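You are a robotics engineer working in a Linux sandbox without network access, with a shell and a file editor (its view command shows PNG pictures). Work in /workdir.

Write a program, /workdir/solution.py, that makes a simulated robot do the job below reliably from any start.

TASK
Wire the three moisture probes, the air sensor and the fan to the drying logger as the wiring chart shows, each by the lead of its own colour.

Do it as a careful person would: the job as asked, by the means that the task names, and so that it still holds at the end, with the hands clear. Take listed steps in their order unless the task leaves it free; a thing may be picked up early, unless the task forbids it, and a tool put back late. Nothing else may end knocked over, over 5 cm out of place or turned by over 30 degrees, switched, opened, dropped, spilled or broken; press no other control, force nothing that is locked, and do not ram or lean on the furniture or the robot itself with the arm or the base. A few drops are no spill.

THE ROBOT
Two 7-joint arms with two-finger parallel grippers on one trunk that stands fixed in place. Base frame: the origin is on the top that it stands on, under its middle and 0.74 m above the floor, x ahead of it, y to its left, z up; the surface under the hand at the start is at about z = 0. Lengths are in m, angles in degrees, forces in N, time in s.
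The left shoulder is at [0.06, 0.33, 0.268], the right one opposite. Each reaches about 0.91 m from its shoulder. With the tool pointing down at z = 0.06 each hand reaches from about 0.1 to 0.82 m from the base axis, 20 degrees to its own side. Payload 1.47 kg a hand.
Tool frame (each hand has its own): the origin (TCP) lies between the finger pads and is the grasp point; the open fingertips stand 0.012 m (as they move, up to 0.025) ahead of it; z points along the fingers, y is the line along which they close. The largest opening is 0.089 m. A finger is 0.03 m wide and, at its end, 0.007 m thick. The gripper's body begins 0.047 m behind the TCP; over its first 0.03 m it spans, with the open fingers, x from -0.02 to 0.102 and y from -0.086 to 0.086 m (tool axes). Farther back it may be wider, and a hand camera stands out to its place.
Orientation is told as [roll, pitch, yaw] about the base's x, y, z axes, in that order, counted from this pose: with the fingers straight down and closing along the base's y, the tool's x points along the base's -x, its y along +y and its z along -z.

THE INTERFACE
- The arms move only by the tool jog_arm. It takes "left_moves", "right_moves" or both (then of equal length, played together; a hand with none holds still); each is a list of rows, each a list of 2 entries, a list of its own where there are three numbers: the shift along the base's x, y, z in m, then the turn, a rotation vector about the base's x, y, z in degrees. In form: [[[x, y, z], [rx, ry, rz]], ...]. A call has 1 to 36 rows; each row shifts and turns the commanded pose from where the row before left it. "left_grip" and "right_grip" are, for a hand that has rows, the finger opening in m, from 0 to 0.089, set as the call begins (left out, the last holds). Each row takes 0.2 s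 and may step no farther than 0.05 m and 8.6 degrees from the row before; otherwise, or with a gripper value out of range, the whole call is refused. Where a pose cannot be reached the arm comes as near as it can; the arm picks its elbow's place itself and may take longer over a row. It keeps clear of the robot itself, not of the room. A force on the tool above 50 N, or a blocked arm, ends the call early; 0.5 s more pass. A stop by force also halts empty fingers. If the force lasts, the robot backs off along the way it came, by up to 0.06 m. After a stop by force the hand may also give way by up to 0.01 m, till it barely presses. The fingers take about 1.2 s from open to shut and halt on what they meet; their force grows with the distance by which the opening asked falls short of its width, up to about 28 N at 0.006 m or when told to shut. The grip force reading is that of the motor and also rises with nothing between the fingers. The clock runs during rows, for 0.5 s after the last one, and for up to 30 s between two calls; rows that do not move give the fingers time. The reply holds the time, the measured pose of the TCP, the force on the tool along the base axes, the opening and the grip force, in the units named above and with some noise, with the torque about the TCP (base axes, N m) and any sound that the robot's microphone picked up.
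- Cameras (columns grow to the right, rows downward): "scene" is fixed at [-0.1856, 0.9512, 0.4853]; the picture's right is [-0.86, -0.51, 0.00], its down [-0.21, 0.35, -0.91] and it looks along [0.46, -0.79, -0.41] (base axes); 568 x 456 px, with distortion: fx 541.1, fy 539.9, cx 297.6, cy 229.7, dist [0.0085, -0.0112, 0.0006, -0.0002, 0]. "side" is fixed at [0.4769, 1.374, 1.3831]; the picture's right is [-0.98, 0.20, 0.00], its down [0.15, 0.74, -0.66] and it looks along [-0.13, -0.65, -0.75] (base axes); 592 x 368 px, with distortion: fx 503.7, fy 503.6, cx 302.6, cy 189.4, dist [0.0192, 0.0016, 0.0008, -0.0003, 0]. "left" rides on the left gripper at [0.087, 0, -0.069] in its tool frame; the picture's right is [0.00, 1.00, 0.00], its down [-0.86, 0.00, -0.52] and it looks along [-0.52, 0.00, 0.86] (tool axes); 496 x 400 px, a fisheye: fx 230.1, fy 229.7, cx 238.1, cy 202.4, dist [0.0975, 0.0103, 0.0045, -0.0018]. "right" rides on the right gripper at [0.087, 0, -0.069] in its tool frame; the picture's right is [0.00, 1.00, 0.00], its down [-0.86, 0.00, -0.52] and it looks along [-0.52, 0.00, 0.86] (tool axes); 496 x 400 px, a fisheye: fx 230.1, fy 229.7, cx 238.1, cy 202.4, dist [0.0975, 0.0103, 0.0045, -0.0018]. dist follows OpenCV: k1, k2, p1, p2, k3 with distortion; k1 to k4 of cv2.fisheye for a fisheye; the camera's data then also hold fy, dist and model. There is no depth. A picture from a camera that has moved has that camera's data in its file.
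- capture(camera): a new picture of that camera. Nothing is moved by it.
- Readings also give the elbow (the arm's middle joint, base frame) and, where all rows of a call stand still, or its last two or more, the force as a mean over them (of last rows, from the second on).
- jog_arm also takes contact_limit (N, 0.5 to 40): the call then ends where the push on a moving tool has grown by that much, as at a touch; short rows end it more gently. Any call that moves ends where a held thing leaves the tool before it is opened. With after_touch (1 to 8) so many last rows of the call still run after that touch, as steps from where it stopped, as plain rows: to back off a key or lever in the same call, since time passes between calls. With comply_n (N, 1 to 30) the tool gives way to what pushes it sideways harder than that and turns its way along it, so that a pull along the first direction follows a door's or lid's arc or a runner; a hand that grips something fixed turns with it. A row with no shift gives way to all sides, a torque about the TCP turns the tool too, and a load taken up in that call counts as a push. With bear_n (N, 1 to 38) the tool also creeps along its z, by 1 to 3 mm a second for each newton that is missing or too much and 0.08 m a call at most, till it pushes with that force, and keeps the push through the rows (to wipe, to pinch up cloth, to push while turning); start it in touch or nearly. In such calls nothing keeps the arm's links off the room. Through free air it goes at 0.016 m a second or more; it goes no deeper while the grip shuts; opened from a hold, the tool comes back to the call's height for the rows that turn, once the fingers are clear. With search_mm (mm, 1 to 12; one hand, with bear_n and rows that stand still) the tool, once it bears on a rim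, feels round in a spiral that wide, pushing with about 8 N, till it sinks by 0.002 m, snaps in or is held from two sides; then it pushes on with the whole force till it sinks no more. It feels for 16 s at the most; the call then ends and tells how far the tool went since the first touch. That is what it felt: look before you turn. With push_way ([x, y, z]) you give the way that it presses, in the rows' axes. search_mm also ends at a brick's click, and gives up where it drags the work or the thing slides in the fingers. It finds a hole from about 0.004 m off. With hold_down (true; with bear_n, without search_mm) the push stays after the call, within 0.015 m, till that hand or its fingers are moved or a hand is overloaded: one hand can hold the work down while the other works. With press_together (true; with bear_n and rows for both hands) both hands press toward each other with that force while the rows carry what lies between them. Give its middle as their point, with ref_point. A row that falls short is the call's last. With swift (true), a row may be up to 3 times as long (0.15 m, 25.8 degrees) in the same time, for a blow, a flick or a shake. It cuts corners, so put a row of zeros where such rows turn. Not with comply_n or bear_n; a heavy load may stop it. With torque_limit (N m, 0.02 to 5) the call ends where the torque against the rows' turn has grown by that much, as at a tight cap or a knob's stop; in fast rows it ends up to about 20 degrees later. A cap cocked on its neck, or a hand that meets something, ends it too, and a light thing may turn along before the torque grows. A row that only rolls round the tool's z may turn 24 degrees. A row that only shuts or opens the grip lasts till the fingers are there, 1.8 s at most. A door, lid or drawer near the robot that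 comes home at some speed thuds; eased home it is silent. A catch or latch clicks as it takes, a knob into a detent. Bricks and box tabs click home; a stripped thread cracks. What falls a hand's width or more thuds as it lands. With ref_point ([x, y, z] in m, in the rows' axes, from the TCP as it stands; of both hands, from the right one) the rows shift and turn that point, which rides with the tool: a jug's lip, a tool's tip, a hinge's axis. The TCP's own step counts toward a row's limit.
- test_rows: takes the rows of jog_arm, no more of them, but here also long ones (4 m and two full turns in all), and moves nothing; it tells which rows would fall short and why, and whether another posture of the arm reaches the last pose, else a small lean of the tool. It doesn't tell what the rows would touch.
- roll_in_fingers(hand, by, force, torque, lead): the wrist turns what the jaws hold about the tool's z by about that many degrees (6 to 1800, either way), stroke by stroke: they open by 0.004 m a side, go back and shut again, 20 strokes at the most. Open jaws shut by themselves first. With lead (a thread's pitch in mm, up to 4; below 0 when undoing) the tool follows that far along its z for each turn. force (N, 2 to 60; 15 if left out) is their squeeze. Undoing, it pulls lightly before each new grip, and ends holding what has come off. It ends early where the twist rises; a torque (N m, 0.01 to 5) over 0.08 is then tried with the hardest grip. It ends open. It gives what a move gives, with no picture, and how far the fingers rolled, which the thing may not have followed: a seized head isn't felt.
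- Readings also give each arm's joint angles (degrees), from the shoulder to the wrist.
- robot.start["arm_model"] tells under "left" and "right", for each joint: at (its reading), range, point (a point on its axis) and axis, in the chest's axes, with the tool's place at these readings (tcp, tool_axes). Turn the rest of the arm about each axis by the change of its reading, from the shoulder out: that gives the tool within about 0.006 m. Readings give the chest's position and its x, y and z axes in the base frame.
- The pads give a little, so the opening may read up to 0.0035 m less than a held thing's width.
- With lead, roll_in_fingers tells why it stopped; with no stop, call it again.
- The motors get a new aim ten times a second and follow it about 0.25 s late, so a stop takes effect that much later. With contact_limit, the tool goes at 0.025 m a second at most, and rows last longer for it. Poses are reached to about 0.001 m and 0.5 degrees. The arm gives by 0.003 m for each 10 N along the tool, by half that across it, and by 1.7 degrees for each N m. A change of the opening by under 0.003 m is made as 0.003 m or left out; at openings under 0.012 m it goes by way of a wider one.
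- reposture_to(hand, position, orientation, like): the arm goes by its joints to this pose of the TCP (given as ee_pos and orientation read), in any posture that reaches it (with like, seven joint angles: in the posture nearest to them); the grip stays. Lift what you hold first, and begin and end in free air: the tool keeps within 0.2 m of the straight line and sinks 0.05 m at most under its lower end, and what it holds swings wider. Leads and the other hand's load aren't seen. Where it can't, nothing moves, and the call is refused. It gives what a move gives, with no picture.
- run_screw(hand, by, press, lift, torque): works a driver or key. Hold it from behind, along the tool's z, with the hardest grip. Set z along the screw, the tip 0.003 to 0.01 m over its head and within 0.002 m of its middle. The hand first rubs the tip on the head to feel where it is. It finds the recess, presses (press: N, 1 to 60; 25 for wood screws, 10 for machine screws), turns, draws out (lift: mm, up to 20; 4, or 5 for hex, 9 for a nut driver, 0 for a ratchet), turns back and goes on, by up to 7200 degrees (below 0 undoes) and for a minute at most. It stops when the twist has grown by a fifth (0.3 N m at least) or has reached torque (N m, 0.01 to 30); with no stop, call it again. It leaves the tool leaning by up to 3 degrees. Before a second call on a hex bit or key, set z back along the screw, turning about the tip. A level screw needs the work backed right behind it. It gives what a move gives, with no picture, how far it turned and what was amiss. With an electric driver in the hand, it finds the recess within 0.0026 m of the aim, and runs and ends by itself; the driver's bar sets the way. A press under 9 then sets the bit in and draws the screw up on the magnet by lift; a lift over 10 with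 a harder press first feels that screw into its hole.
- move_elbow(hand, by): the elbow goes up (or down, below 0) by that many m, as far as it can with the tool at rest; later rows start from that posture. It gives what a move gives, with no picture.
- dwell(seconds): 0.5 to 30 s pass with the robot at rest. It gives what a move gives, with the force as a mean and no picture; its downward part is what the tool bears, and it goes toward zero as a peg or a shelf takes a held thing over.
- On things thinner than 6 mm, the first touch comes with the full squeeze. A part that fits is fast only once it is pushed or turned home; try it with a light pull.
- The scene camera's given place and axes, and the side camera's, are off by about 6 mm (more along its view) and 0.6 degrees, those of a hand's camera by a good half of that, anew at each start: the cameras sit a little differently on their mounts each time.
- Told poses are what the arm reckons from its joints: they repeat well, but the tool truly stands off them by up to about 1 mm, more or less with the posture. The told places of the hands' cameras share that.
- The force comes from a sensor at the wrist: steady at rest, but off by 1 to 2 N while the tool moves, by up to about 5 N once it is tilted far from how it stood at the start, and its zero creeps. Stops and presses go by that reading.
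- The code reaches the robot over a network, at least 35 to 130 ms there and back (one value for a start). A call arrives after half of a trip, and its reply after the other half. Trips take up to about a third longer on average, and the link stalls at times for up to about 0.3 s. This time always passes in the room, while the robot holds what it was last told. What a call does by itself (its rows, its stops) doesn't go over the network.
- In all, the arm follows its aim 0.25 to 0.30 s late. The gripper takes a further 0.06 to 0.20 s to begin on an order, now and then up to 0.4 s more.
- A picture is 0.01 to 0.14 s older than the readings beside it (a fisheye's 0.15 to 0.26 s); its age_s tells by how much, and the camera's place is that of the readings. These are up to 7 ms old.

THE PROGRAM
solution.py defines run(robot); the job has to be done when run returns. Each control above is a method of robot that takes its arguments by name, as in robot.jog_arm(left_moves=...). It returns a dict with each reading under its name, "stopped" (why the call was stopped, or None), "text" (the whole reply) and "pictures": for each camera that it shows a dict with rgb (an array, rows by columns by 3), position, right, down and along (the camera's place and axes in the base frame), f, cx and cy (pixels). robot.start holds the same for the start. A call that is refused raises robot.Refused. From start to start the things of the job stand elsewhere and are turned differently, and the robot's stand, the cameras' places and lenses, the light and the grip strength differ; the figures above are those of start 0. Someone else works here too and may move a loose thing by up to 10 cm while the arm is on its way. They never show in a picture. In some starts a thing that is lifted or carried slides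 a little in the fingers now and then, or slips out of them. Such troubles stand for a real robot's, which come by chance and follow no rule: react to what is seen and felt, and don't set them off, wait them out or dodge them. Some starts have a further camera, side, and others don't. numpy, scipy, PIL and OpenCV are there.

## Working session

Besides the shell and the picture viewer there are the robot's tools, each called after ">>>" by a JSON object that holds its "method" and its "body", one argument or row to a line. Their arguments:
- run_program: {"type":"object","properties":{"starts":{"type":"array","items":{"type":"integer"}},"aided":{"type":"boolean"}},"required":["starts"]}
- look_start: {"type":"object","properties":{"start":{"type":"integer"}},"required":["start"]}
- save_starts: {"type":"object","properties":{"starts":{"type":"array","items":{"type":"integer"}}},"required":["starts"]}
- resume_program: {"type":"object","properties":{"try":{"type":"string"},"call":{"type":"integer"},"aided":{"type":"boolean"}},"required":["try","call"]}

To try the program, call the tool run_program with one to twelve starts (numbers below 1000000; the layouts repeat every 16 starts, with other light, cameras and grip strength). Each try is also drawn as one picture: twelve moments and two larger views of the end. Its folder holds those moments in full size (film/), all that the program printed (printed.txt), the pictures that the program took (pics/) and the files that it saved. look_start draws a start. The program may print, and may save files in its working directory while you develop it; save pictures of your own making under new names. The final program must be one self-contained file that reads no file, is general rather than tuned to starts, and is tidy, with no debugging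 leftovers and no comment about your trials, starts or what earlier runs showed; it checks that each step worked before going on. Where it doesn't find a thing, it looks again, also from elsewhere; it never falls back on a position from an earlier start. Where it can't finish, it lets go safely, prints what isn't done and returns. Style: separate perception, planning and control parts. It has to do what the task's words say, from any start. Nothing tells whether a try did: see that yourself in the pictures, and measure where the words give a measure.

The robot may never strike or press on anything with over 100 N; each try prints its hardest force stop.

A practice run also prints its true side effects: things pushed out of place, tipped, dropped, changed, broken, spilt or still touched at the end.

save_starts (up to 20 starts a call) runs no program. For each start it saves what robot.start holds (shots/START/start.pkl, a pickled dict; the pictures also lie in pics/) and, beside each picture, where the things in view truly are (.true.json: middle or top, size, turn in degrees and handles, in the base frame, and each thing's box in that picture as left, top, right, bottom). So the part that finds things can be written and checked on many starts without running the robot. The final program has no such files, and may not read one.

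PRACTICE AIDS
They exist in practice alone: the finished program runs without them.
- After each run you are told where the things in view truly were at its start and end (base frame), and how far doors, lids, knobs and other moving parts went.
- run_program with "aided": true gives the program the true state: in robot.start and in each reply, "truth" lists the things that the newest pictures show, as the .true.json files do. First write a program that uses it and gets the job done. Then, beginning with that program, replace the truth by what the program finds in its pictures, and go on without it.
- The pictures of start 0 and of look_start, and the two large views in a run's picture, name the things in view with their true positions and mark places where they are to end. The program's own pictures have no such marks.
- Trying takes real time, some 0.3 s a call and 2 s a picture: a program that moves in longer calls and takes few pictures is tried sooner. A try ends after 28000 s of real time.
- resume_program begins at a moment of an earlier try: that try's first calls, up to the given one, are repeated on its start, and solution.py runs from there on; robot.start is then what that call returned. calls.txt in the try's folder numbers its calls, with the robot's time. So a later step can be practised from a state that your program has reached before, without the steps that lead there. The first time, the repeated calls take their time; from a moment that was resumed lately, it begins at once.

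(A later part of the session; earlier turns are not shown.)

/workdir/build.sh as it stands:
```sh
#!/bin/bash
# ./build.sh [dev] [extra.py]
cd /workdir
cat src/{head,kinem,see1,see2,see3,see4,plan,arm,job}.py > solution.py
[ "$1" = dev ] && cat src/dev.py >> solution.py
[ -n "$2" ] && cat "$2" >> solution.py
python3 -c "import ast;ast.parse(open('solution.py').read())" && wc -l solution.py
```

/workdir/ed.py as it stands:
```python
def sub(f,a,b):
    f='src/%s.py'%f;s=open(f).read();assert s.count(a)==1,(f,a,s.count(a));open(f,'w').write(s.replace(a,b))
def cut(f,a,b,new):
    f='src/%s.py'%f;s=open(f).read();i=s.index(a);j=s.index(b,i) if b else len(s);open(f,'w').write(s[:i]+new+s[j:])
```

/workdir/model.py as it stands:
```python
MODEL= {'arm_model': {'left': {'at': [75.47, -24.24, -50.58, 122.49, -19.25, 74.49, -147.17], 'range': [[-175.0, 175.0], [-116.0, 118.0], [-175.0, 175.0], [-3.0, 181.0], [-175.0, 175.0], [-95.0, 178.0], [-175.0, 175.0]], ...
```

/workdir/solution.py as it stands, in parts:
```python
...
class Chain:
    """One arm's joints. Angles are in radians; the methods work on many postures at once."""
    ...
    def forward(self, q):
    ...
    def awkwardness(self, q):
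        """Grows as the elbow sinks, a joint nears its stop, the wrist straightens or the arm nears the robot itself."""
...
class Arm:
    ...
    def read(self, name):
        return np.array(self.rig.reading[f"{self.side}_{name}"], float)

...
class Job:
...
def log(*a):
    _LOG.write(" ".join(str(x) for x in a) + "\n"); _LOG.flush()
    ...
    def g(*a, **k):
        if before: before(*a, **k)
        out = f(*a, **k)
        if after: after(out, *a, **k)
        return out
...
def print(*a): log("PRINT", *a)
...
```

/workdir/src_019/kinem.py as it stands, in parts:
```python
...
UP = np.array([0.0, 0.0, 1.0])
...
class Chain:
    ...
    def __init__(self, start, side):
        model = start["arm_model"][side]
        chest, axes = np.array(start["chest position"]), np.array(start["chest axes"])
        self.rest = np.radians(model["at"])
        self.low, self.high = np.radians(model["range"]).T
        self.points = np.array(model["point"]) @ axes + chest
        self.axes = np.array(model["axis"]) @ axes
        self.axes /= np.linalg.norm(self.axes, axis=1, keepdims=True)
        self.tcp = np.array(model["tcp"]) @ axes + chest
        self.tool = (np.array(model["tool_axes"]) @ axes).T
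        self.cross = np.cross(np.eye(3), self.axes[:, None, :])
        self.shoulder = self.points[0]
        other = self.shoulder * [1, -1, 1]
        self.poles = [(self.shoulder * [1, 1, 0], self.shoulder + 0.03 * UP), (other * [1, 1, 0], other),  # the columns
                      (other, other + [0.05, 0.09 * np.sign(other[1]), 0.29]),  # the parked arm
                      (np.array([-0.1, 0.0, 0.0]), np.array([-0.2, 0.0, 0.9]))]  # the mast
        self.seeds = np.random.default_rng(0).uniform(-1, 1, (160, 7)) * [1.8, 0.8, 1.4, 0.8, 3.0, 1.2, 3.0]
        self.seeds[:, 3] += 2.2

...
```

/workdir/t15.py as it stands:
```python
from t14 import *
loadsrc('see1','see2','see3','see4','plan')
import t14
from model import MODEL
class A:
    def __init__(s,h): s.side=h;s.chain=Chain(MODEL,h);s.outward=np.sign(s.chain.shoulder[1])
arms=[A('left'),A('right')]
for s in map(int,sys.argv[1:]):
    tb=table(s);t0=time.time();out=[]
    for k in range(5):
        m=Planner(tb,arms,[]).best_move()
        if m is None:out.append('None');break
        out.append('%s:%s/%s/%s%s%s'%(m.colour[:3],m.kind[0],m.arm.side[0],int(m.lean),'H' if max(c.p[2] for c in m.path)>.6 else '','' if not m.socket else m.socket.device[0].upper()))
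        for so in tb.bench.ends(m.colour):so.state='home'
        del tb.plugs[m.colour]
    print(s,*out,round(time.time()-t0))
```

```bash
cd /workdir && for s in 43 44; do echo == $s; grep -B9 -A8 "fell short" runs/019_start$s/log.txt | cut -c1-250; done
```

```text
== 43
    jog r 430.7 [0.3189, -0.5512, 0.5824] [-0.4, -48.7, 0.2] F [0.2, 0.1, -0.1] w 0.0145 [-40, -40, -14, 110, 29, 78, 129] {'contact_limit': 5.0}  
    jog r 437.3 [0.2469, -0.5511, 0.4599] [0.0, -29.9, -0.2] F [0.4, 0.1, 0.2] w 0.0145 [-45, -47, -14, 124, 14, 85, 125] {'contact_limit': 5.0}  
    jog r 444.0 [0.2265, -0.503, 0.3488] [-0.1, -16.3, 0.0] F [0.3, 0.4, -0.2] w 0.0145 [-48, -57, -6, 143, 8, 84, 127] {'contact_limit': 5.0}  
    rep r 445.6 [0.2269, -0.5028, 0.3496] [-0.1, -16.3, 0.0] F [0.4, 0.0, 0.0] w 0.0145 [-84, -58, 12, 141, 26, 92, 105]   
    jog r 452.3 [0.282, -0.4078, 0.2463] [-0.1, -8.9, -0.1] F [0.7, 0.1, 0.2] w 0.0145 [-74, -74, 32, 156, 39, 90, 119] {'contact_limit': 5.0}  
    jog r 459.2 [0.3368, -0.3126, 0.1447] [-0.1, -1.9, -0.2] F [0.6, 0.3, 0.1] w 0.0145 [-61, -68, 60, 158, 55, 79, 138] {'contact_limit': 5.0}  
    rep r 460.7 [0.337, -0.3128, 0.1451] [0.2, -1.8, -0.2] F [0.2, 0.2, -0.1] w 0.0145 [-79, -99, 62, 155, 69, 109, 125]   
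    jog r 463.2 [0.3507, -0.2894, 0.1118] [0.0, 0.0, 0.3] F [0.2, 0.1, 0.1] w 0.0145 [-75, -96, 70, 154, 75, 104, 131] {'contact_limit': 5.0}  ["right hand out of reach, approached as far as the arm can: row 2 (row 2: the arm would meet the robot's b
   REFUSED reposture_to was refused: it found no way there; nothing moved [ 0.351 -0.289  0.064] [-71. -97.  80. 156.  84. 100. 132.]
PRINT Trying again: the right arm fell short.
    jog r 468.5 [0.3504, -0.2891, 0.2199] [0.0, 0.0, 0.3] F [0.3, 0.0, -0.3] w 0.0145 [-82, -89, 52, 143, 58, 111, 129] {'contact_limit': 5.0}  
    jog r 475.1 [0.3067, -0.4327, 0.2198] [0.1, -0.1, -0.2] F [0.4, 0.6, 0.2] w 0.0145 [-97, -77, 49, 148, 48, 98, 107] {'contact_limit': 5.0}  
    jog r 481.6 [0.2747, -0.5405, 0.186] [0.1, 0.0, -0.2] F [0.6, 0.6, 0.0] w 0.0145 [-114, -63, 57, 148, 49, 83, 92] {'contact_limit': 5.0}  
    rep r 483.2 [0.2751, -0.5409, 0.1862] [0.0, 0.0, 0.2] F [0.1, 0.3, -0.1] w 0.0145 [-76, -36, 30, 152, 19, 62, 119]   
    jog r 486.6 [0.275, -0.5408, 0.1197] [-0.1, 0.0, 0.2] F [0.6, 0.1, 0.0] w 0.0145 [-76, -28, 34, 159, 21, 47, 120] {'contact_limit': 5.0}  
    jog r 490.7 [0.2748, -0.541, 0.0337] [-0.1, 0.0, 0.2] F [0.3, -0.2, -0.1] w 0.0145 [-82, -8, 40, 163, 13, 24, 126] {'contact_limit': 3.0}  
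    jog r 492.5 [0.2751, -0.5408, 0.0266] [-0.1, 0.1, 0.2] F [0.4, 1.0, 1.6] w 0.0145 [-83, -6, 41, 163, 10, 22, 128] {'contact_limit': 3.0} stopped in row 6 (right hand): the force on the tool changed by as much as was asked; the commanded pose now 
    jog r 493.6 [0.2749, -0.5403, 0.028] [-0.1, 0.1, 0.2] F [0.1, 0.8, 1.0] w 0.0145 [-83, -6, 41, 163, 11, 22, 128]   
== 44
    jog l 1488.6 [0.276, 0.5678, 0.5655] [-0.1, -41.8, 0.2] F [-0.2, -0.7, -0.2] w 0.014 [-57, -36, -11, 106, 31, 91, 120] {'contact_limit': 5.0}  
    jog l 1495.1 [0.2847, 0.5387, 0.6799] [0.7, -59.8, -0.2] F [0.1, -1.0, -0.6] w 0.014 [-55, -37, -13, 97, 45, 89, 125] {'contact_limit': 5.0}  
    jog l 1501.0 [0.33, 0.4506, 0.6472] [0.4, -56.3, 0.0] F [0.1, -0.7, -0.2] w 0.014 [-58, -48, 0, 108, 45, 84, 132] {'contact_limit': 5.0}  
    jog l 1507.2 [0.3056, 0.4509, 0.5199] [0.5, -39.8, 0.0] F [0.3, -0.8, 0.0] w 0.014 [-60, -55, 2, 123, 34, 88, 128] {'contact_limit': 5.0}  
    rep l 1508.5 [0.3058, 0.4517, 0.5205] [0.1, -39.8, -0.1] F [0.2, -1.0, -0.4] w 0.014 [-83, -56, 8, 121, 46, 100, 117]   
    jog l 1515.3 [0.2102, 0.4516, 0.3997] [0.0, -19.8, -0.1] F [-0.1, -1.1, -0.2] w 0.014 [-84, -65, 7, 136, 26, 104, 107] {'contact_limit': 5.0}  
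    jog l 1522.2 [0.2639, 0.3787, 0.2761] [0.2, -11.1, 0.1] F [0.5, -1.3, -0.2] w 0.014 [-79, -85, 27, 154, 39, 103, 116] {'contact_limit': 5.0}  
    jog l 1524.0 [0.2744, 0.3646, 0.2517] [0.0, -9.7, 0.1] F [0.6, -1.0, 0.2] w 0.014 [-75, -86, 32, 156, 42, 102, 120] {'contact_limit': 5.0}  ["left hand out of reach, approached as far as the arm can: row 1 (row 1: the arm would meet the robot's b
   REFUSED reposture_to was refused: it found no way there; nothing moved [0.318 0.304 0.151] [ -81. -111.   57.  157.   70.  120.  123.]
PRINT Trying again: the left arm fell short.
    jog l 1528.4 [0.2848, 0.3923, 0.1854] [0.2, -4.6, -0.1] F [0.5, -1.4, -0.2] w 0.014 [-77, -82, 46, 161, 50, 92, 116] {'contact_limit': 5.0}  
    jog l 1532.1 [0.2961, 0.4203, 0.1195] [0.1, -0.1, -0.1] F [0.6, -1.5, -0.1] w 0.014 [-84, -73, 63, 162, 59, 81, 112] {'contact_limit': 5.0}  
    jog l 1537.0 [0.2961, 0.4204, 0.0336] [0.0, 0.5, -0.1] F [0.7, -1.3, -0.2] w 0.014 [-64, -22, 54, 170, 38, 29, 133] {'contact_limit': 3.0}  
    jog l 1538.9 [0.2964, 0.4206, 0.0263] [0.0, 0.5, -0.1] F [-0.7, -2.0, 3.2] w 0.014 [-62, -18, 52, 171, 35, 26, 136] {'contact_limit': 3.0} stopped in row 6 (left hand): the force on the tool changed by as much as was asked; the commanded pose now
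    jog l 1540.0 [0.2965, 0.4207, 0.0271] [0.0, 0.5, -0.1] F [0.5, -1.8, 0.3] w 0.014 [-62, -19, 52, 170, 35, 26, 136]   
    jog l 1541.0 [0.2965, 0.4206, 0.0271] [0.0, 0.5, -0.1] F [0.5, -1.8, 0.1] w 0.014 [-62, -19, 52, 170, 35, 26, 136]   
    jog l 1542.9 [0.2966, 0.4206, 0.0271] [0.0, 0.4, -0.1] F [0.69, -1.77, 0.34] w 0.026 [-62, -19, 52, 170, 35, 26, 136] {'left_grip': 0.026}  
    jog l 1544.3 [0.2962, 0.4205, 0.1205] [0.0, 0.4, -0.1] F [0.6, -1.3, -0.3] w 0.026 [-56, -44, 39, 166, 32, 56, 135]   
```

```bash
cd /workdir && for s in 35 42 43; do echo == $s; grep -B6 -A3 "view is left out" runs/019_start$s/log.txt | cut -c1-200; done; grep -c REFUSED runs/019*/log.txt; grep -h "heard" runs/019*/log.txt | grep -o "heard: [a-z ,]*" | sort | uniq -c; grep -h CPU runs/019*/log.txt
```

```text
== 35
    jog r 1863.3 [0.2659, -0.1102, 0.027] [-0.2, 0.0, 0.0] F [0.9, 0.5, -0.5] w 0.0144 [95, 28, -60, 136, -137, -37, 1]   
    jog r 1865.1 [0.2659, -0.1102, 0.027] [-0.2, 0.0, 0.0] F [0.88, 0.4, -0.42] w 0.0255 [95, 28, -60, 136, -137, -37, 1] {'right_grip': 0.026}  
    jog r 1866.3 [0.2657, -0.1098, 0.1205] [0.0, -0.1, -0.1] F [1.1, 0.3, -0.3] w 0.0255 [116, 20, -81, 131, -154, -49, 18]   
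    jog r 1867.9 [0.266, -0.11, 0.2203] [-0.1, 0.1, 0.0] F [0.88, 0.23, 0.05] w 0.0888 [136, 21, -105, 122, -158, -65, 20] {'right_grip': 0.089}  
    jog r 1869.2 [0.2701, -0.1099, 0.3305] [-0.1, 0.0, -0.1] F [0.6, 0.1, -1.0] w 0.0888 [138, 22, -112, 106, -160, -83, 22]   
   REFUSED reposture_to was refused: it found no way there; nothing moved [ 0.27 -0.1   0.33] [  46.  -23.   -5.  122.    8.   93. -139.]
PRINT A view is left out: reposture_to was refused: it found no way there; nothing moved.
    jog r 1870.5 [0.2698, -0.1097, 0.33] [-0.1, 0.1, 0.0] F [0.61, 0.29, -0.9] w 0.0888 [138, 22, -112, 106, -160, -83, 22]   
    rep r 1877.3 [0.2701, -0.3496, 0.3306] [0.0, 14.9, -0.1] F [0.9, -0.4, -0.4] w 0.0888 [-46, -46, 27, 132, 12, 105, 152]   
    rep r 1878.7 [0.3804, -0.3501, 0.2401] [0.1, 15.3, -0.2] F [0.7, 0.1, -0.5] w 0.0888 [-69, -32, 56, 129, 21, 87, 154]   
== 42
    rep l 34.2 [0.3, 0.0394, 0.2202] [-0.1, -20.0, 0.2] F [0.0, -0.2, 0.0] w 0.0887 [-44, -36, 79, 117, -151, -56, 25]   
    rep l 35.2 [0.2999, -0.0007, 0.2202] [-0.1, -19.9, 0.1] F [-0.1, -0.2, -0.2] w 0.0887 [-51, -36, 90, 109, -153, -58, 32]   
    jog l 36.4 [0.2999, -0.0003, 0.2202] [-0.2, -20.0, 0.2] F [-0.11, -0.13, -0.1] w 0.0887 [-51, -36, 90, 109, -153, -58, 32]   
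LOOK 4 left 36.4 [ 0.2999 -0.0003  0.2202]
    jog l 37.7 [0.2702, -0.0001, 0.3304] [-0.1, -20.0, 0.0] F [-0.2, -0.3, -0.2] w 0.0887 [-45, -34, 80, 96, -158, -74, 35]   
   REFUSED reposture_to was refused: it found no way there; nothing moved [0.27 0.8  0.33] [-71.   7.   6.  92.  -1.  81. 125.]
PRINT A view is left out: reposture_to was refused: it found no way there; nothing moved.
    jog l 38.7 [0.2704, 0.0002, 0.3299] [0.1, -20.0, 0.0] F [-0.03, -0.29, -0.11] w 0.0887 [-45, -34, 80, 96, -158, -74, 35]   
    rep l 44.8 [0.2697, 0.8005, 0.3304] [-0.2, -0.2, 9.9] F [-0.2, -0.3, -0.1] w 0.0887 [-68, 7, 2, 91, 0, 81, 124]   
    rep l 45.9 [0.2704, 0.7999, 0.4001] [-0.1, -0.2, 9.8] F [-0.1, -0.1, -0.3] w 0.0887 [-67, 10, 2, 76, 0, 94, 124]   
== 43
    rep l 34.2 [0.2995, 0.0396, 0.2201] [0.3, -20.1, -0.2] F [-0.1, -0.5, 1.0] w 0.0887 [-44, -37, 80, 117, -151, -56, 25]   
    rep l 35.3 [0.3001, -0.0001, 0.22] [0.3, -20.0, -0.2] F [-0.5, -0.6, 1.3] w 0.0887 [-51, -37, 90, 109, -153, -58, 32]   
    jog l 36.5 [0.3, -0.0001, 0.22] [0.2, -20.1, -0.2] F [-0.41, -0.43, 1.18] w 0.0887 [-51, -37, 90, 109, -153, -58, 32]   
LOOK 4 left 36.5 [ 0.3    -0.0001  0.22  ]
    jog l 38.1 [0.2702, 0.0001, 0.3308] [0.1, -20.1, -0.2] F [0.0, -0.6, 0.9] w 0.0887 [-45, -35, 80, 96, -158, -74, 35]   
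   REFUSED reposture_to was refused: it found no way there; nothing moved [0.27 0.8  0.33] [-71.   7.   5.  92.  -1.  81. 125.]
PRINT A view is left out: reposture_to was refused: it found no way there; nothing moved.
    jog l 39.4 [0.2701, 0.0001, 0.3304] [0.2, -20.1, -0.2] F [-0.07, -0.73, 0.89] w 0.0887 [-45, -35, 80, 96, -158, -74, 35]   
    rep l 45.6 [0.27, 0.8, 0.3304] [0.1, -0.2, 10.0] F [-0.6, -0.4, 0.4] w 0.0887 [-68, 7, 2, 92, 0, 81, 124]   
    rep l 46.7 [0.2695, 0.8, 0.4001] [0.0, -0.1, 9.9] F [-0.1, 0.2, 0.4] w 0.0887 [-67, 10, 1, 77, 0, 94, 124]   
runs/019_start35/log.txt:3
runs/019_start40/log.txt:0
runs/019_start42/log.txt:1
runs/019_start43/log.txt:2
runs/019_start44/log.txt:1
runs/019_start45/log.txt:3
runs/019_start46/log.txt:2
runs/019_start47/log.txt:0
     80 heard: snap
CPU 73.229805942 MB 242
CPU 56.185179058 MB 247
CPU 56.233972284 MB 248
CPU 79.618870023 MB 250
CPU 101.548357698 MB 244
CPU 67.455843981 MB 248
CPU 71.647804325 MB 250
CPU 67.337600895 MB 253
```

```bash
cd /workdir && cat > t23.py <<'E'
import numpy as np, glob, re
exec(open('solution.py').read().split('_LOG = open')[0]); exec(open('model.py').read())
np.set_printoptions(suppress=True, precision=3, linewidth=200)
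C={'l':Chain(MODEL,'left'),'r':Chain(MODEL,'right')}
ok=[];bad=[]
for f in glob.glob('runs/01[369]_*/log.txt'):
    for l in open(f):
        m=re.match(r'\s+(jog|rep) ([lr]) .* w [\d.]+ (\[[^]]*\])',l)
        if not m: continue
        q=np.radians(eval(m.group(3)))
        (bad if 'would meet' in l else ok).append((m.group(2),q,f,l))
print(len(ok),len(bad))
def geo(s,q):
    p,R,pts,_=C[s].forward(q[None]); m=np.array([1,1 if s=='l' else -1,1])
    return p[0]*m, pts[0,3]*m, pts[0,4]*m, C[s].awkwardness(q[None])[0]
seen=set()
for s,q,f,l in bad:
    k=(f,tuple(np.round(q/0.2)))
    if k in seen: continue
    seen.add(k); p,e,w,a=geo(s,q)
    print(f[5:16],s,np.degrees(q).round().astype(int),'tcp',p,'elb',e,'wr',w,'aw',round(a,2),re.search(r'would meet ([^;]*)',l).group(1))
G=[(geo(s,q),q) for s,q,f,l in ok[::3]]
E=np.array([g[0][1] for g in G]); Q=np.degrees([g[1] for g in G]); A=np.array([g[0][3] for g in G])
print('j2 pct',np.percentile(Q[:,1],[0,0.1,0.5,1,5,50]))
print('elbow y pct',np.percentile(E[:,1],[0,0.1,0.5,1,5,50]))
print('aw pct',np.percentile(A,[50,90,99,99.9]))
E
python3 t23.py
```

```text
33137 18
013_start28 r [  71   28   -1   83    0   69 -110] tcp [ 0.267 -0.241  0.205] elb [0.121 0.156 0.502] wr [ 0.239 -0.171  0.452] aw 0.34 the other arm
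013_start28 r [  67   30    4   88   -2   63 -109] tcp [ 0.264 -0.237  0.156] elb [0.132 0.152 0.496] wr [ 0.242 -0.169  0.404] aw 0.38 the other arm
019_start44 l [-75 -86  32 156  42 102 120] tcp [0.273 0.363 0.253] elb [0.012 0.044 0.333] wr [0.195 0.298 0.491] aw 3.84 the robot's body
019_start43 r [-75 -96  70 154  75 104 131] tcp [0.351 0.292 0.112] elb [0.032 0.034 0.255] wr [0.3   0.236 0.359] aw 3.96 the robot's body
016_start34 r [-19 -40  61 168  50  46 173] tcp [0.282 0.202 0.065] elb [-0.084  0.231  0.509] wr [0.203 0.194 0.31 ] aw 2.49 the robot's body
013_start30 l [ 57  -1  15 105  47  36 -58] tcp [ 0.193 -0.28   0.439] elb [0.073 0.285 0.562] wr [ 0.182 -0.049  0.554] aw 0.01 the other arm
016_start38 r [ -21  -26   62  163 -143  -16    4] tcp [0.244 0.185 0.047] elb [-0.022  0.248  0.542] wr [0.226 0.179 0.304] aw 1.92 the robot's body
016_start37 r [ -97 -116   18  143   52  145  121] tcp [0.267 0.218 0.279] elb [0.111 0.049 0.185] wr [0.182 0.15  0.513] aw 4.25 the robot's body
016_start37 r [ -94 -116   29  142   51  146  118] tcp [0.265 0.221 0.245] elb [0.105 0.049 0.181] wr [0.23  0.153 0.492] aw 4.29 the robot's body
016_start37 r [ -99 -108   34  148   46  134  106] tcp [0.26  0.308 0.243] elb [0.135 0.046 0.219] wr [0.244 0.239 0.491] aw 2.99 the robot's body
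016_start36 l [-43 -72  59 132  56  99 175] tcp [0.303 0.068 0.235] elb [-0.107  0.113  0.384] wr [0.227 0.065 0.481] aw 8.76 the robot's body
j2 pct [-114.  -94.  -78.  -67.  -50.  -10.]
elbow y pct [0.033 0.087 0.093 0.102 0.139 0.314]
aw pct [0.117 0.932 2.598 7.034]
```

```bash
cd /workdir && cat > t24.py <<'E'
import numpy as np, glob, re
exec(open('solution.py').read().split('_LOG = open')[0]); exec(open('model.py').read())
np.set_printoptions(suppress=True, precision=3, linewidth=200)
C={'l':Chain(MODEL,'left'),'r':Chain(MODEL,'right')}
n=0
for f in sorted(glob.glob('runs/01[69]_*/log.txt')):
    moves=open(f).read().split('\nMOVE ')[1:]
    for mv in moves:
        head=mv.split('\n')[0]; s='l' if ' left ' in head else 'r'
        body=mv.split("'left_grip': 0.089")[0].split("'right_grip': 0.089")[0]
        Q=np.radians([eval(x) for x in re.findall(r'\s+(?:jog|rep) %s .* w [\d.]+ (\[[^]]*\])'%s,body)])
        a=C[s].awkwardness(Q); n+=1
        if a.max()>1.6 or 'fell short' in body:
            q=Q[a.argmax()]; p,R,pts,_=C[s].forward(q[None]); m=np.array([1,1 if s=='l' else -1,1])
            print(f[5:16],head[:28],round(a.max(),1),np.degrees(q).round().astype(int),'tcp',p[0]*m,'elb',pts[0,3]*m,'SHORT' if 'fell short' in body else '', body.count('REFUSED'))
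print(n)
E
python3 t24.py
```

```text
016_start32 176.9 stow red left lean 0.0 4.7 [-43 -67  43 152  39  88 153] tcp [0.303 0.259 0.222] elb [-0.102  0.13   0.418]  0
016_start32 1754.8 plug in blue left lea 1.8 [-43 -14  54 157  20  33 173] tcp [0.384 0.288 0.066] elb [0.059 0.271 0.56 ]  0
016_start32 2174.1 plug in red left lean 1.8 [-34 -52  42 149  32  77 166] tcp [0.33  0.245 0.218] elb [-0.092  0.185  0.479]  0
016_start33 216.8 stow white left lean 0 5.4 [-43 -76  17 127  31 104 159] tcp [0.258 0.241 0.454] elb [-0.129  0.133  0.388]  0
016_start33 754.0 plug in red right lean 2.6 [-53 -58  39 128  26 114 155] tcp [0.27  0.25  0.332] elb [-0.05   0.129  0.458]  0
016_start33 928.8 plug in red left lean  2.6 [-53 -58  39 128  27 114 155] tcp [0.272 0.247 0.332] elb [-0.05   0.129  0.458]  0
016_start33 1331.4 plug in red right lea 2.4 [-52 -57  39 128  26 114 156] tcp [0.269 0.247 0.331] elb [-0.051  0.133  0.462]  0
016_start33 1501.2 plug in red left lean 2.6 [-54 -58  39 128  27 114 155] tcp [0.273 0.25  0.332] elb [-0.047  0.127  0.458]  0
016_start33 1670.4 plug in yellow right  2.4 [-53 -57  39 128  26 114 155] tcp [0.271 0.251 0.331] elb [-0.048  0.131  0.462]  0
016_start33 1916.2 plug in yellow left l 2.6 [-53 -58  39 128  26 114 155] tcp [0.27  0.251 0.332] elb [-0.05   0.129  0.458]  0
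016_start33 2057.9 plug in black right l 2.6 [-54 -58  39 128  26 114 155] tcp [0.272 0.254 0.332] elb [-0.046  0.127  0.458]  0
016_start33 2223.3 plug in black right l 3.1 [ -38  -49  101  135 -129  -35   28] tcp [0.207 0.02  0.034] elb [-0.088  0.149  0.453]  0
016_start33 2424.0 shift black left lean 2.7 [-52 -58  39 128  26 114 156] tcp [0.269 0.247 0.332] elb [-0.054  0.131  0.458]  0
016_start33 2506.6 plug in black right l 2.6 [-53 -58  39 128  26 114 155] tcp [0.27  0.25  0.332] elb [-0.05   0.129  0.458]  0
016_start33 2649.6 plug in white left le 2.6 [-53 -58  39 128  26 114 155] tcp [0.27  0.251 0.332] elb [-0.05   0.129  0.458]  0
016_start33 2975.8 plug in white right l 2.8 [-54 -59  39 128  27 115 154] tcp [0.269 0.247 0.332] elb [-0.048  0.124  0.454]  0
016_start34 195.6 stow white right lean  8.0 [-39 -83  65 161  64  92 156] tcp [0.277 0.201 0.119] elb [-0.134  0.112  0.326] SHORT 0
016_start34 272.8 stow white left lean 0 3.7 [-55 -62  43 125  33 119 158] tcp [0.269 0.201 0.33 ] elb [-0.049  0.112  0.44 ]  0
016_start34 980.3 plug in red left lean  3.9 [-56 -63  43 125  33 120 158] tcp [0.267 0.202 0.33 ] elb [-0.047  0.108  0.435]  0
016_start34 1106.6 plug in yellow right  4.0 [-53 -63  44 163  42  73 139] tcp [0.309 0.353 0.165] elb [-0.058  0.113  0.435]  0
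016_start34 1423.7 plug in yellow left l 3.9 [-54 -62  43 125  33 118 159] tcp [0.271 0.199 0.331] elb [-0.052  0.114  0.44 ]  0
016_start34 1586.5 plug in yellow left l 3.7 [-55 -62  43 125  33 119 158] tcp [0.269 0.201 0.33 ] elb [-0.049  0.112  0.44 ]  0
016_start34 1851.5 plug in yellow right  5.7 [-52 -69  42 162  42  79 139] tcp [0.304 0.339 0.185] elb [-0.072  0.104  0.41 ]  0
016_start34 2076.2 plug in yellow right  4.2 [ -73   -7   37  164 -169  -21 -107] tcp [0.19  0.409 0.027] elb [0.092 0.326 0.564]  1
016_start34 2531.1 shift white left lean 3.7 [-55 -62  43 125  33 119 158] tcp [0.269 0.201 0.33 ] elb [-0.049  0.112  0.44 ]  0
016_start34 2610.8 plug in white right l 3.9 [  88 -114  -16  145  -46  141 -124] tcp [0.234 0.442 0.288] elb [0.065 0.618 0.195]  0
016_start34 2826.3 plug in white right l 1.7 [ -60   11   25  133 -172  -26  -44] tcp [0.365 0.496 0.068] elb [0.131 0.408 0.547]  0
016_start36 205.9 stow red left lean 0.0 8.9 [-46 -68  92 143  78  71 168] tcp [0.322 0.069 0.036] elb [-0.091  0.098  0.376] SHORT 2
016_start36 294.9 stow white right lean  2.6 [-53 -58  39 129  27 114 155] tcp [0.269 0.248 0.327] elb [-0.05   0.129  0.458]  0
016_start36 647.3 plug in yellow left le 2.6 [-53 -58  39 128  27 114 155] tcp [0.272 0.247 0.332] elb [-0.05   0.129  0.458]  0
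016_start36 800.5 plug in blue left lean 4.9 [-58 -69  23 159  28  83 130] tcp [0.269 0.406 0.244] elb [-0.058  0.102  0.418]  0
016_start36 1152.1 plug in red right lea 2.6 [-53 -58  39 129  26 114 155] tcp [0.267 0.252 0.327] elb [-0.05   0.129  0.458]  0
016_start36 1332.5 plug in red left lean 2.9 [-56 -60  40 128  28 116 152] tcp [0.269 0.246 0.329] elb [-0.043  0.118  0.45 ]  0
016_start36 1497.5 plug in black right l 2.9 [-56 -60  40 128  27 115 153] tcp [0.271 0.251 0.33 ] elb [-0.043  0.117  0.449]  0
016_start36 1658.1 plug in black right l 1.9 [ -25  -20   62  163 -142  -10   -5] tcp [0.259 0.185 0.036] elb [0.01  0.255 0.552]  0
016_start36 1993.3 plug in white right l 2.3 [ 67   8 -38 138 175 -24  34] tcp [0.358 0.2   0.066] elb [0.122 0.267 0.552]  0
016_start37 1095.4 plug in red left lean 3.6 [-54 -61  43 125  33 118 159] tcp [0.272 0.2   0.33 ] elb [-0.051  0.117  0.444]  0
016_start37 1589.7 plug in yellow right  5.7 [-69 -79  10 130  40 110 135] tcp [0.267 0.302 0.458] elb [-0.031  0.067  0.375] SHORT 3
016_start37 1880.0 plug in yellow left l 3.9 [-54 -62  43 125  33 119 159] tcp [0.267 0.197 0.33 ] elb [-0.052  0.114  0.44 ]  0
016_start38 200.7 stow white right lean  3.1 [  46  -97  -87  148  -91   97 -166] tcp [0.32  0.551 0.032] elb [-0.104  0.576  0.235]  0
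016_start38 378.4 plug in red left lean  2.6 [-53 -58  39 128  27 114 155] tcp [0.272 0.247 0.332] elb [-0.05   0.129  0.458]  0
016_start38 558.6 plug in red left lean  2.8 [ -4 -18  52 171  36  25 174] tcp [0.259 0.178 0.024] elb [0.003 0.285 0.557]  0
016_start38 722.6 plug in blue left lean 7.0 [-52 -74  37 162  40  83 139] tcp [0.294 0.343 0.206] elb [-0.081  0.098  0.389]  0
016_start38 1090.9 plug in yellow right  2.4 [-53 -57  39 128  26 114 156] tcp [0.271 0.251 0.331] elb [-0.048  0.131  0.462]  0
016_start38 1274.3 plug in yellow left l 2.6 [-53 -58  39 128  26 114 155] tcp [0.27  0.251 0.332] elb [-0.05   0.129  0.458]  0
016_start38 1491.4 plug in black right l 3.0 [ -93   51  171  129  -44   93 -105] tcp [0.29  0.138 0.453] elb [0.058 0.525 0.493]  0
016_start38 1757.8 plug in black right l 1.9 [ -21  -26   62  163 -143  -16    4] tcp [0.244 0.185 0.047] elb [-0.022  0.248  0.542] SHORT 0
016_start38 1921.0 plug in black right l 2.5 [ -30  -14   50  165 -142   -5  -16] tcp [0.285 0.235 0.028] elb [0.047 0.276 0.561]  0
016_start38 2049.1 plug in white right l 2.2 [  33  -68  -36  140  -34  101 -170] tcp [0.264 0.466 0.301] elb [-0.137  0.495  0.417]  0
016_start38 2262.9 plug in white right l 2.3 [ 57   9 -29 136 175 -25  33] tcp [0.365 0.2   0.065] elb [0.131 0.267 0.55 ]  0
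016_start39 746.0 plug in red left lean  5.9 [-50 -71  32 162  35  82 139] tcp [0.286 0.353 0.212] elb [-0.087  0.111  0.406]  0
016_start39 1830.9 shift white left lean 2.4 [120  -3 -78 137 175 -44  45] tcp [0.265 0.162 0.121] elb [0.107 0.308 0.561]  0
016_start41 175.5 stow red left lean 0.0 9.8 [-49 -81  54 143  54 103 161] tcp [0.302 0.163 0.218] elb [-0.095  0.088  0.345]  2
016_start41 962.1 plug in blue left lean 3.1 [-62 -64  26 158  30  79 127] tcp [0.283 0.424 0.237] elb [-0.034  0.105  0.439]  0
016_start41 1626.6 plug in red left lean 1.8 [-34 -51  45 153  36  72 166] tcp [0.331 0.243 0.188] elb [-0.089  0.185  0.481]  0
016_start41 1845.1 plug in yellow right  3.2 [ 83 -40 -61 176 -57  42 -94] tcp [0.22  0.187 0.036] elb [0.085 0.503 0.509]  0
019_start35 210.9 stow red left lean 0.0 2.1 [  49  -93  -87  157  -88   94 -154] tcp [0.316 0.471 0.034] elb [-0.093  0.586  0.256]  0
019_start35 427.5 plug in black right le 2.3 [ -31  -34  -16  117 -174  -81  -45] tcp [0.213 0.47  0.401] elb [-0.052  0.279  0.539]  0
019_start35 1435.3 plug in red left lean 5.2 [-60 -71  24 159  29  85 128] tcp [0.266 0.404 0.245] elb [-0.052  0.093  0.409]  2
019_start35 1623.8 plug in red left lean 1.6 [  93   57 -126  142 -137  -83  -61] tcp [0.282 0.297 0.22 ] elb [0.09  0.099 0.454]  0
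019_start35 1790.3 shift yellow right le 1.9 [ 121   51 -117  133 -135  -80  -17] tcp [0.267 0.152 0.22 ] elb [-0.009  0.123  0.471]  0
019_start40 398.6 plug in black right le 2.4 [ -25  -13   49  164 -146   -5  -14] tcp [0.282 0.219 0.03 ] elb [0.048 0.28  0.561]  0
019_start40 548.2 plug in white left lea 2.6 [-53 -58  39 129  26 114 155] tcp [0.267 0.253 0.327] elb [-0.05   0.129  0.458]  0
019_start40 732.4 plug in white right le 2.5 [-54 -58  39 128  27 114 154] tcp [0.273 0.25  0.332] elb [-0.046  0.127  0.458]  0
019_start40 888.8 plug in red left lean  2.6 [-53 -58  39 129  26 114 155] tcp [0.267 0.253 0.327] elb [-0.05   0.129  0.458]  0
019_start40 1078.0 plug in red left lean 2.0 [ -52   -9   37  126 -174  -61  -19] tcp [0.334 0.383 0.22 ] elb [0.082 0.307 0.564]  0
019_start40 1231.1 plug in blue left lea 2.9 [-41 -70   2 152  11  87 141] tcp [0.237 0.418 0.317] elb [-0.133  0.16   0.418]  0
019_start40 1616.2 plug in yellow right  2.4 [-53 -57  39 128  26 114 155] tcp [0.271 0.251 0.331] elb [-0.048  0.131  0.462]  0
019_start42 177.9 stow red left lean 0.0 1.9 [-34 -66  13 130  22  93 159] tcp [0.289 0.303 0.449] elb [-0.138  0.182  0.434]  0
019_start42 1499.4 plug in red left lean 2.3 [-38 -55  44 149  35  79 164] tcp [0.33  0.247 0.218] elb [-0.09   0.167  0.467]  0
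019_start43 197.6 stow red left lean 0.0 1.7 [-55 -55  35 130  21 111 150] tcp [0.269 0.3   0.333] elb [-0.039  0.137  0.471]  0
019_start43 357.4 plug in black right le 4.5 [-61 -68  60 158  55  79 138] tcp [0.333 0.314 0.141] elb [-0.027  0.079  0.402] SHORT 1
019_start43 1605.1 plug in yellow right  2.5 [  18  -72  -84  172  -81   73 -150] tcp [0.227 0.47  0.028] elb [-0.187  0.465  0.364]  0
019_start44 217.9 stow blue left lean 0. 2.6 [-53 -58  39 128  26 114 155] tcp [0.27  0.251 0.332] elb [-0.05   0.129  0.458]  0
019_start44 379.4 plug in black right le 2.9 [-56 -60  40 128  28 116 153] tcp [0.269 0.245 0.329] elb [-0.043  0.117  0.449]  0
019_start44 584.6 plug in black right le 1.7 [ -42  -20   73  161 -145   -9    6] tcp [0.284 0.216 0.029] elb [0.03  0.235 0.549]  0
019_start44 735.5 plug in white left lea 2.6 [-53 -58  39 128  26 114 155] tcp [0.27  0.251 0.332] elb [-0.05   0.129  0.458]  0
019_start44 920.8 plug in white right le 2.6 [-54 -58  39 128  27 114 155] tcp [0.273 0.25  0.332] elb [-0.046  0.127  0.458]  0
019_start44 1082.0 plug in red left lean 2.6 [-53 -58  39 129  26 114 155] tcp [0.267 0.253 0.327] elb [-0.05   0.129  0.458]  0
019_start44 1267.0 plug in red left lean 2.0 [ -50  -10   35  127 -174  -61  -19] tcp [0.329 0.382 0.22 ] elb [0.078 0.304 0.564]  0
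019_start44 1427.1 plug in blue left lea 3.8 [-75 -86  32 156  42 102 120] tcp [0.273 0.363 0.253] elb [0.012 0.044 0.333] SHORT 1
019_start44 1587.3 plug in yellow right  2.6 [-53 -58  39 128  27 114 155] tcp [0.272 0.246 0.332] elb [-0.05   0.129  0.458]  0
019_start44 1785.5 plug in yellow left l 2.4 [-53 -57  39 128  26 114 155] tcp [0.271 0.252 0.331] elb [-0.048  0.132  0.462]  0
019_start44 2429.5 plug in yellow right  2.6 [-53 -58  39 128  27 114 155] tcp [0.272 0.246 0.332] elb [-0.05   0.129  0.458]  0
019_start44 2707.0 plug in blue left lea 2.6 [  34  -90  -87  169  -87   91 -158] tcp [0.26  0.446 0.031] elb [-0.154  0.537  0.271]  0
019_start44 2823.2 plug in blue right le 2.7 [-52 -58  39 128  26 114 156] tcp [0.269 0.247 0.332] elb [-0.054  0.131  0.458]  0
019_start45 167.4 stow red left lean 0.0 3.3 [-37 -70  18 128  27  97 162] tcp [0.283 0.257 0.451] elb [-0.136  0.162  0.415]  0
019_start45 1651.9 plug in red left lean 7.1 [-52 -75  31 162  35  86 138] tcp [0.276 0.353 0.219] elb [-0.086  0.1    0.387]  3
019_start46 190.0 stow white left lean 0 3.4 [-50 -59  42 126  32 116 162] tcp [0.269 0.199 0.329] elb [-0.062  0.131  0.453]  0
019_start46 844.9 plug in red left lean  3.7 [-53 -61  43 125  33 118 160] tcp [0.269 0.196 0.33 ] elb [-0.054  0.119  0.444]  0
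019_start46 965.1 plug in yellow right l 4.8 [-56 -66  54 162  51  76 139] tcp [0.317 0.326 0.144] elb [-0.047  0.095  0.415]  2
019_start46 1615.7 shift white left lean 3.2 [-51 -58  43 125  32 116 162] tcp [0.274 0.198 0.33 ] elb [-0.056  0.13   0.456]  0
019_start46 1694.6 plug in white right l 3.5 [  81 -112  -19  146  -46  137 -130] tcp [0.232 0.443 0.287] elb [0.032 0.619 0.204]  0
019_start46 1893.2 plug in white right l 1.7 [ -59   11   23  133 -172  -26  -44] tcp [0.361 0.502 0.066] elb [0.131 0.408 0.546]  0
019_start47 341.8 plug in black right le 2.5 [-54 -58  39 128  27 114 154] tcp [0.273 0.25  0.332] elb [-0.046  0.127  0.458]  0
019_start47 705.0 press black right lean 2.3 [ 65  -1 -62 147 176 -20   6] tcp [0.348 0.322 0.061] elb [0.111 0.332 0.561]  0
019_start47 815.7 plug in white left lea 2.6 [-53 -58  39 128  26 114 155] tcp [0.27  0.251 0.332] elb [-0.05   0.129  0.458]  0
019_start47 1006.6 plug in white right l 2.6 [-53 -58  39 128  26 114 155] tcp [0.27  0.25  0.332] elb [-0.05   0.129  0.458]  0
019_start47 1167.3 plug in red left lean 2.8 [-57 -60  40 128  28 116 152] tcp [0.27  0.249 0.329] elb [-0.039  0.116  0.45 ]  0
019_start47 1380.9 plug in red left lean 1.9 [ -54  -10   39  127 -173  -61  -19] tcp [0.33  0.379 0.218] elb [0.08  0.302 0.564]  0
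019_start47 1543.1 plug in blue left lea 2.3 [  32  -67  -37  139  -34  101 -171] tcp [0.263 0.475 0.301] elb [-0.138  0.491  0.421]  0
019_start47 1976.8 plug in yellow right  2.6 [-53 -58  39 128  26 114 155] tcp [0.27  0.25  0.332] elb [-0.05   0.129  0.458]  0
019_start47 2303.4 plug in yellow left l 2.6 [-53 -58  39 128  27 114 155] tcp [0.272 0.247 0.332] elb [-0.05   0.129  0.458]  0
216
```

```bash
cd /workdir && ls shots | sort -n | tr '\n' ' '; ls shots/1 shots/1/pics; python3 - <<'E'
from ed import *
sub('kinem','''                      (np.array([-0.1, 0.0, 0.0]), np.array([-0.2, 0.0, 0.9]))]  # the mast
''','''                      (np.array([-0.1, 0.0, 0.0]), np.array([-0.2, 0.0, 0.9])), (np.zeros(3), 0.25 * UP)]  # the mast, the trunk
''')
E
./build.sh dev; cat t20.py | head -60
```

```text
0 1 2 3 4 5 6 7 8 9 10 11 12 13 14 15 shots/1:
pics
start.pkl

shots/1/pics:
000_left.json
000_left.png
000_left.true.json
000_right.json
000_right.png
000_right.true.json
000_scene.json
000_scene.png
000_scene.true.json
000_side.json
000_side.png
000_side.true.json
1657 solution.py
# offline order of moves, with the table's map updated roughly
import sys;L=sys.argv[1:];sys.argv=sys.argv[:1]
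from t15 import *
for s in map(int,L):
    tb=table(s);t0=time.time();out=[];b=tb.bench;tried=[]
    rel=lambda p:b.left_of(p)-b.middle
    def erase(c):
        m=cv2.dilate(tb.layers[...,COLOURS.index(c)],disc(3))>.3;tb.layers[m]=0;tb.layers[m,BARE]=1
    def draw(c,pts):
        m=np.zeros(tb.layers.shape[:2],np.uint8)
        cv2.polylines(m,[np.array([[(rel(p)+.66)/CELL,(b.row.local(p)[0]+.32)/CELL] for p in pts]).astype(np.int32)],False,1,3)
        tb.layers[m>0]=0;tb.layers[m>0,COLOURS.index(c)]=1
    back=lambda p,d:p-d*b.row.ahead
    for k in range(16):
        if not b.open_leads():break
        m=Planner(tb,arms,tried).best_move()
        if m is None:out.append('None');break
        h=m.grasp.at_height(HOVER);rc=m.arm.chain.route([h]+subdivide([h,m.grasp,*m.path],.06,12.))[1]
        H=max(c.p[2] for c in m.path)>.6;c=m.colour;tried.append(m)
        land=np.r_[m.path[3].p[:2]-[.04,0],BODY_RADIUS] if H else None
        out.append('%s:%s/%s%s%s(%.1f+%.1f)'%(c[:3],m.kind[:2],m.arm.side[0],'' if not m.socket else '>'+m.socket.device[0].upper(),'H%.2f'%rel(land) if H else '',Planner(tb,arms,[]).cost_with(m,m.arm),rc))
        rest=[p for p in tb.plugs[c] if p is not m.plug][:1]
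        if H:rest=[Plug(c,land,0.,1.)];erase(c)
        if m.kind=='plug in':
            m.socket.state='home';tb.plugs[c]=rest
            if all(e.state=='home' for e in b.ends(c)):
                p,q=[e.mouth for e in b.ends(c)];d=(.62-np.linalg.norm(p-q))/2.6+.03;del tb.plugs[c]
                draw(c,[p,back(p,.06),back(.8*p+.2*q,d),back((p+q)/2,d*.5),back(.2*p+.8*q,d),back(q,.06),q])
        else:
            p=np.r_[m.path[-1].p[:2]+[.004,0],BODY_RADIUS];tb.plugs[c]=rest+[Plug(c,p,0.,1.)]
            if H:draw(c,[p,back(p,.14),back((p+land)/2,.05),back(land,.14),land])
    print(s,*out,round(time.time()-t0),flush=True)
```

>>> {"method": "save_starts", "body": {
  "starts": [100,101,102,103,104,105,106,107,108,109,110,111,112,113,114,115,116,117,118,119]
}}

```text
shots/100: start.pkl, pics/000_scene.true.json, pics/000_right.true.json, pics/000_left.true.json, pics/000_side.true.json
shots/101: start.pkl, pics/000_scene.true.json, pics/000_right.true.json, pics/000_left.true.json, pics/000_side.true.json
shots/102: start.pkl, pics/000_scene.true.json, pics/000_right.true.json, pics/000_left.true.json, pics/000_side.true.json
shots/103: start.pkl, pics/000_scene.true.json, pics/000_right.true.json, pics/000_left.true.json, pics/000_side.true.json
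shots/104: start.pkl, pics/000_scene.true.json, pics/000_right.true.json, pics/000_left.true.json, pics/000_side.true.json
shots/105: start.pkl, pics/000_scene.true.json, pics/000_right.true.json, pics/000_left.true.json, pics/000_side.true.json
shots/106: start.pkl, pics/000_scene.true.json, pics/000_right.true.json, pics/000_left.true.json, pics/000_side.true.json
shots/107: start.pkl, pics/000_scene.true.json, pics/000_right.true.json, pics/000_left.true.json, pics/000_side.true.json
shots/108: start.pkl, pics/000_scene.true.json, pics/000_right.true.json, pics/000_left.true.json, pics/000_side.true.json
shots/109: start.pkl, pics/000_scene.true.json, pics/000_right.true.json, pics/000_left.true.json, pics/000_side.true.json
shots/110: start.pkl, pics/000_scene.true.json, pics/000_right.true.json, pics/000_left.true.json, pics/000_side.true.json
shots/111: start.pkl, pics/000_scene.true.json, pics/000_right.true.json, pics/000_left.true.json, pics/000_side.true.json
shots/112: start.pkl, pics/000_scene.true.json, pics/000_right.true.json, pics/000_left.true.json, pics/000_side.true.json
shots/113: start.pkl, pics/000_scene.true.json, pics/000_right.true.json, pics/000_left.true.json, pics/000_side.true.json
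shots/114: start.pkl, pics/000_scene.true.json, pics/000_right.true.json, pics/000_left.true.json, pics/000_side.true.json
shots/115: start.pkl, pics/000_scene.true.json, pics/000_right.true.json, pics/000_left.true.json, pics/000_side.true.json
shots/116: start.pkl, pics/000_scene.true.json, pics/000_right.true.json, pics/000_left.true.json, pics/000_side.true.json
shots/117: start.pkl, pics/000_scene.true.json, pics/000_right.true.json, pics/000_left.true.json, pics/000_side.true.json
shots/118: start.pkl, pics/000_scene.true.json, pics/000_right.true.json, pics/000_left.true.json, pics/000_side.true.json
shots/119: start.pkl, pics/000_scene.true.json, pics/000_right.true.json, pics/000_left.true.json, pics/000_side.true.json
```

>>> {"method": "save_starts", "body": {
  "starts": [120,121,122,123,124,125,126,127,128,129,130,131,132,133,134,135,136,137,138,139]
}}

```text
shots/120: start.pkl, pics/000_scene.true.json, pics/000_right.true.json, pics/000_left.true.json, pics/000_side.true.json
shots/121: start.pkl, pics/000_scene.true.json, pics/000_right.true.json, pics/000_left.true.json, pics/000_side.true.json
shots/122: start.pkl, pics/000_scene.true.json, pics/000_right.true.json, pics/000_left.true.json, pics/000_side.true.json
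shots/123: start.pkl, pics/000_scene.true.json, pics/000_right.true.json, pics/000_left.true.json, pics/000_side.true.json
shots/124: start.pkl, pics/000_scene.true.json, pics/000_right.true.json, pics/000_left.true.json, pics/000_side.true.json
shots/125: start.pkl, pics/000_scene.true.json, pics/000_right.true.json, pics/000_left.true.json, pics/000_side.true.json
shots/126: start.pkl, pics/000_scene.true.json, pics/000_right.true.json, pics/000_left.true.json, pics/000_side.true.json
shots/127: start.pkl, pics/000_scene.true.json, pics/000_right.true.json, pics/000_left.true.json, pics/000_side.true.json
shots/128: start.pkl, pics/000_scene.true.json, pics/000_right.true.json, pics/000_left.true.json, pics/000_side.true.json
shots/129: start.pkl, pics/000_scene.true.json, pics/000_right.true.json, pics/000_left.true.json, pics/000_side.true.json
shots/130: start.pkl, pics/000_scene.true.json, pics/000_right.true.json, pics/000_left.true.json, pics/000_side.true.json
shots/131: start.pkl, pics/000_scene.true.json, pics/000_right.true.json, pics/000_left.true.json, pics/000_side.true.json
shots/132: start.pkl, pics/000_scene.true.json, pics/000_right.true.json, pics/000_left.true.json, pics/000_side.true.json
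shots/133: start.pkl, pics/000_scene.true.json, pics/000_right.true.json, pics/000_left.true.json, pics/000_side.true.json
shots/134: start.pkl, pics/000_scene.true.json, pics/000_right.true.json, pics/000_left.true.json, pics/000_side.true.json
shots/135: start.pkl, pics/000_scene.true.json, pics/000_right.true.json, pics/000_left.true.json, pics/000_side.true.json
shots/136: start.pkl, pics/000_scene.true.json, pics/000_right.true.json, pics/000_left.true.json, pics/000_side.true.json
shots/137: start.pkl, pics/000_scene.true.json, pics/000_right.true.json, pics/000_left.true.json, pics/000_side.true.json
shots/138: start.pkl, pics/000_scene.true.json, pics/000_right.true.json, pics/000_left.true.json, pics/000_side.true.json
shots/139: start.pkl, pics/000_scene.true.json, pics/000_right.true.json, pics/000_left.true.json, pics/000_side.true.json
```

>>> {"method": "save_starts", "body": {
  "starts": [140,141,142,143,144,145,146,147,148,149,150,151,152,153,154,155,156,157,158,159]
}}

```text
shots/140: start.pkl, pics/000_scene.true.json, pics/000_right.true.json, pics/000_left.true.json, pics/000_side.true.json
shots/141: start.pkl, pics/000_scene.true.json, pics/000_right.true.json, pics/000_left.true.json, pics/000_side.true.json
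shots/142: start.pkl, pics/000_scene.true.json, pics/000_right.true.json, pics/000_left.true.json, pics/000_side.true.json
shots/143: start.pkl, pics/000_scene.true.json, pics/000_right.true.json, pics/000_left.true.json, pics/000_side.true.json
shots/144: start.pkl, pics/000_scene.true.json, pics/000_right.true.json, pics/000_left.true.json, pics/000_side.true.json
shots/145: start.pkl, pics/000_scene.true.json, pics/000_right.true.json, pics/000_left.true.json, pics/000_side.true.json
shots/146: start.pkl, pics/000_scene.true.json, pics/000_right.true.json, pics/000_left.true.json, pics/000_side.true.json
shots/147: start.pkl, pics/000_scene.true.json, pics/000_right.true.json, pics/000_left.true.json, pics/000_side.true.json
shots/148: start.pkl, pics/000_scene.true.json, pics/000_right.true.json, pics/000_left.true.json, pics/000_side.true.json
shots/149: start.pkl, pics/000_scene.true.json, pics/000_right.true.json, pics/000_left.true.json, pics/000_side.true.json
shots/150: start.pkl, pics/000_scene.true.json, pics/000_right.true.json, pics/000_left.true.json, pics/000_side.true.json
shots/151: start.pkl, pics/000_scene.true.json, pics/000_right.true.json, pics/000_left.true.json, pics/000_side.true.json
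shots/152: start.pkl, pics/000_scene.true.json, pics/000_right.true.json, pics/000_left.true.json, pics/000_side.true.json
shots/153: start.pkl, pics/000_scene.true.json, pics/000_right.true.json, pics/000_left.true.json, pics/000_side.true.json
shots/154: start.pkl, pics/000_scene.true.json, pics/000_right.true.json, pics/000_left.true.json, pics/000_side.true.json
shots/155: start.pkl, pics/000_scene.true.json, pics/000_right.true.json, pics/000_left.true.json, pics/000_side.true.json
shots/156: start.pkl, pics/000_scene.true.json, pics/000_right.true.json, pics/000_left.true.json, pics/000_side.true.json
shots/157: start.pkl, pics/000_scene.true.json, pics/000_right.true.json, pics/000_left.true.json, pics/000_side.true.json
shots/158: start.pkl, pics/000_scene.true.json, pics/000_right.true.json, pics/000_left.true.json, pics/000_side.true.json
shots/159: start.pkl, pics/000_scene.true.json, pics/000_right.true.json, pics/000_left.true.json, pics/000_side.true.json
```

>>> {"method": "save_starts", "body": {
  "starts": [160,161,162,163,164,165,166,167,168,169,170,171,172,173,174,175,176,177,178,179]
}}

```text
shots/160: start.pkl, pics/000_scene.true.json, pics/000_right.true.json, pics/000_left.true.json, pics/000_side.true.json
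shots/161: start.pkl, pics/000_scene.true.json, pics/000_right.true.json, pics/000_left.true.json, pics/000_side.true.json
shots/162: start.pkl, pics/000_scene.true.json, pics/000_right.true.json, pics/000_left.true.json, pics/000_side.true.json
shots/163: start.pkl, pics/000_scene.true.json, pics/000_right.true.json, pics/000_left.true.json, pics/000_side.true.json
shots/164: start.pkl, pics/000_scene.true.json, pics/000_right.true.json, pics/000_left.true.json, pics/000_side.true.json
shots/165: start.pkl, pics/000_scene.true.json, pics/000_right.true.json, pics/000_left.true.json, pics/000_side.true.json
shots/166: start.pkl, pics/000_scene.true.json, pics/000_right.true.json, pics/000_left.true.json, pics/000_side.true.json
shots/167: start.pkl, pics/000_scene.true.json, pics/000_right.true.json, pics/000_left.true.json, pics/000_side.true.json
shots/168: start.pkl, pics/000_scene.true.json, pics/000_right.true.json, pics/000_left.true.json, pics/000_side.true.json
shots/169: start.pkl, pics/000_scene.true.json, pics/000_right.true.json, pics/000_left.true.json, pics/000_side.true.json
shots/170: start.pkl, pics/000_scene.true.json, pics/000_right.true.json, pics/000_left.true.json, pics/000_side.true.json
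shots/171: start.pkl, pics/000_scene.true.json, pics/000_right.true.json, pics/000_left.true.json, pics/000_side.true.json
shots/172: start.pkl, pics/000_scene.true.json, pics/000_right.true.json, pics/000_left.true.json, pics/000_side.true.json
shots/173: start.pkl, pics/000_scene.true.json, pics/000_right.true.json, pics/000_left.true.json, pics/000_side.true.json
shots/174: start.pkl, pics/000_scene.true.json, pics/000_right.true.json, pics/000_left.true.json, pics/000_side.true.json
shots/175: start.pkl, pics/000_scene.true.json, pics/000_right.true.json, pics/000_left.true.json, pics/000_side.true.json
shots/176: start.pkl, pics/000_scene.true.json, pics/000_right.true.json, pics/000_left.true.json, pics/000_side.true.json
shots/177: start.pkl, pics/000_scene.true.json, pics/000_right.true.json, pics/000_left.true.json, pics/000_side.true.json
shots/178: start.pkl, pics/000_scene.true.json, pics/000_right.true.json, pics/000_left.true.json, pics/000_side.true.json
shots/179: start.pkl, pics/000_scene.true.json, pics/000_right.true.json, pics/000_left.true.json, pics/000_side.true.json
```

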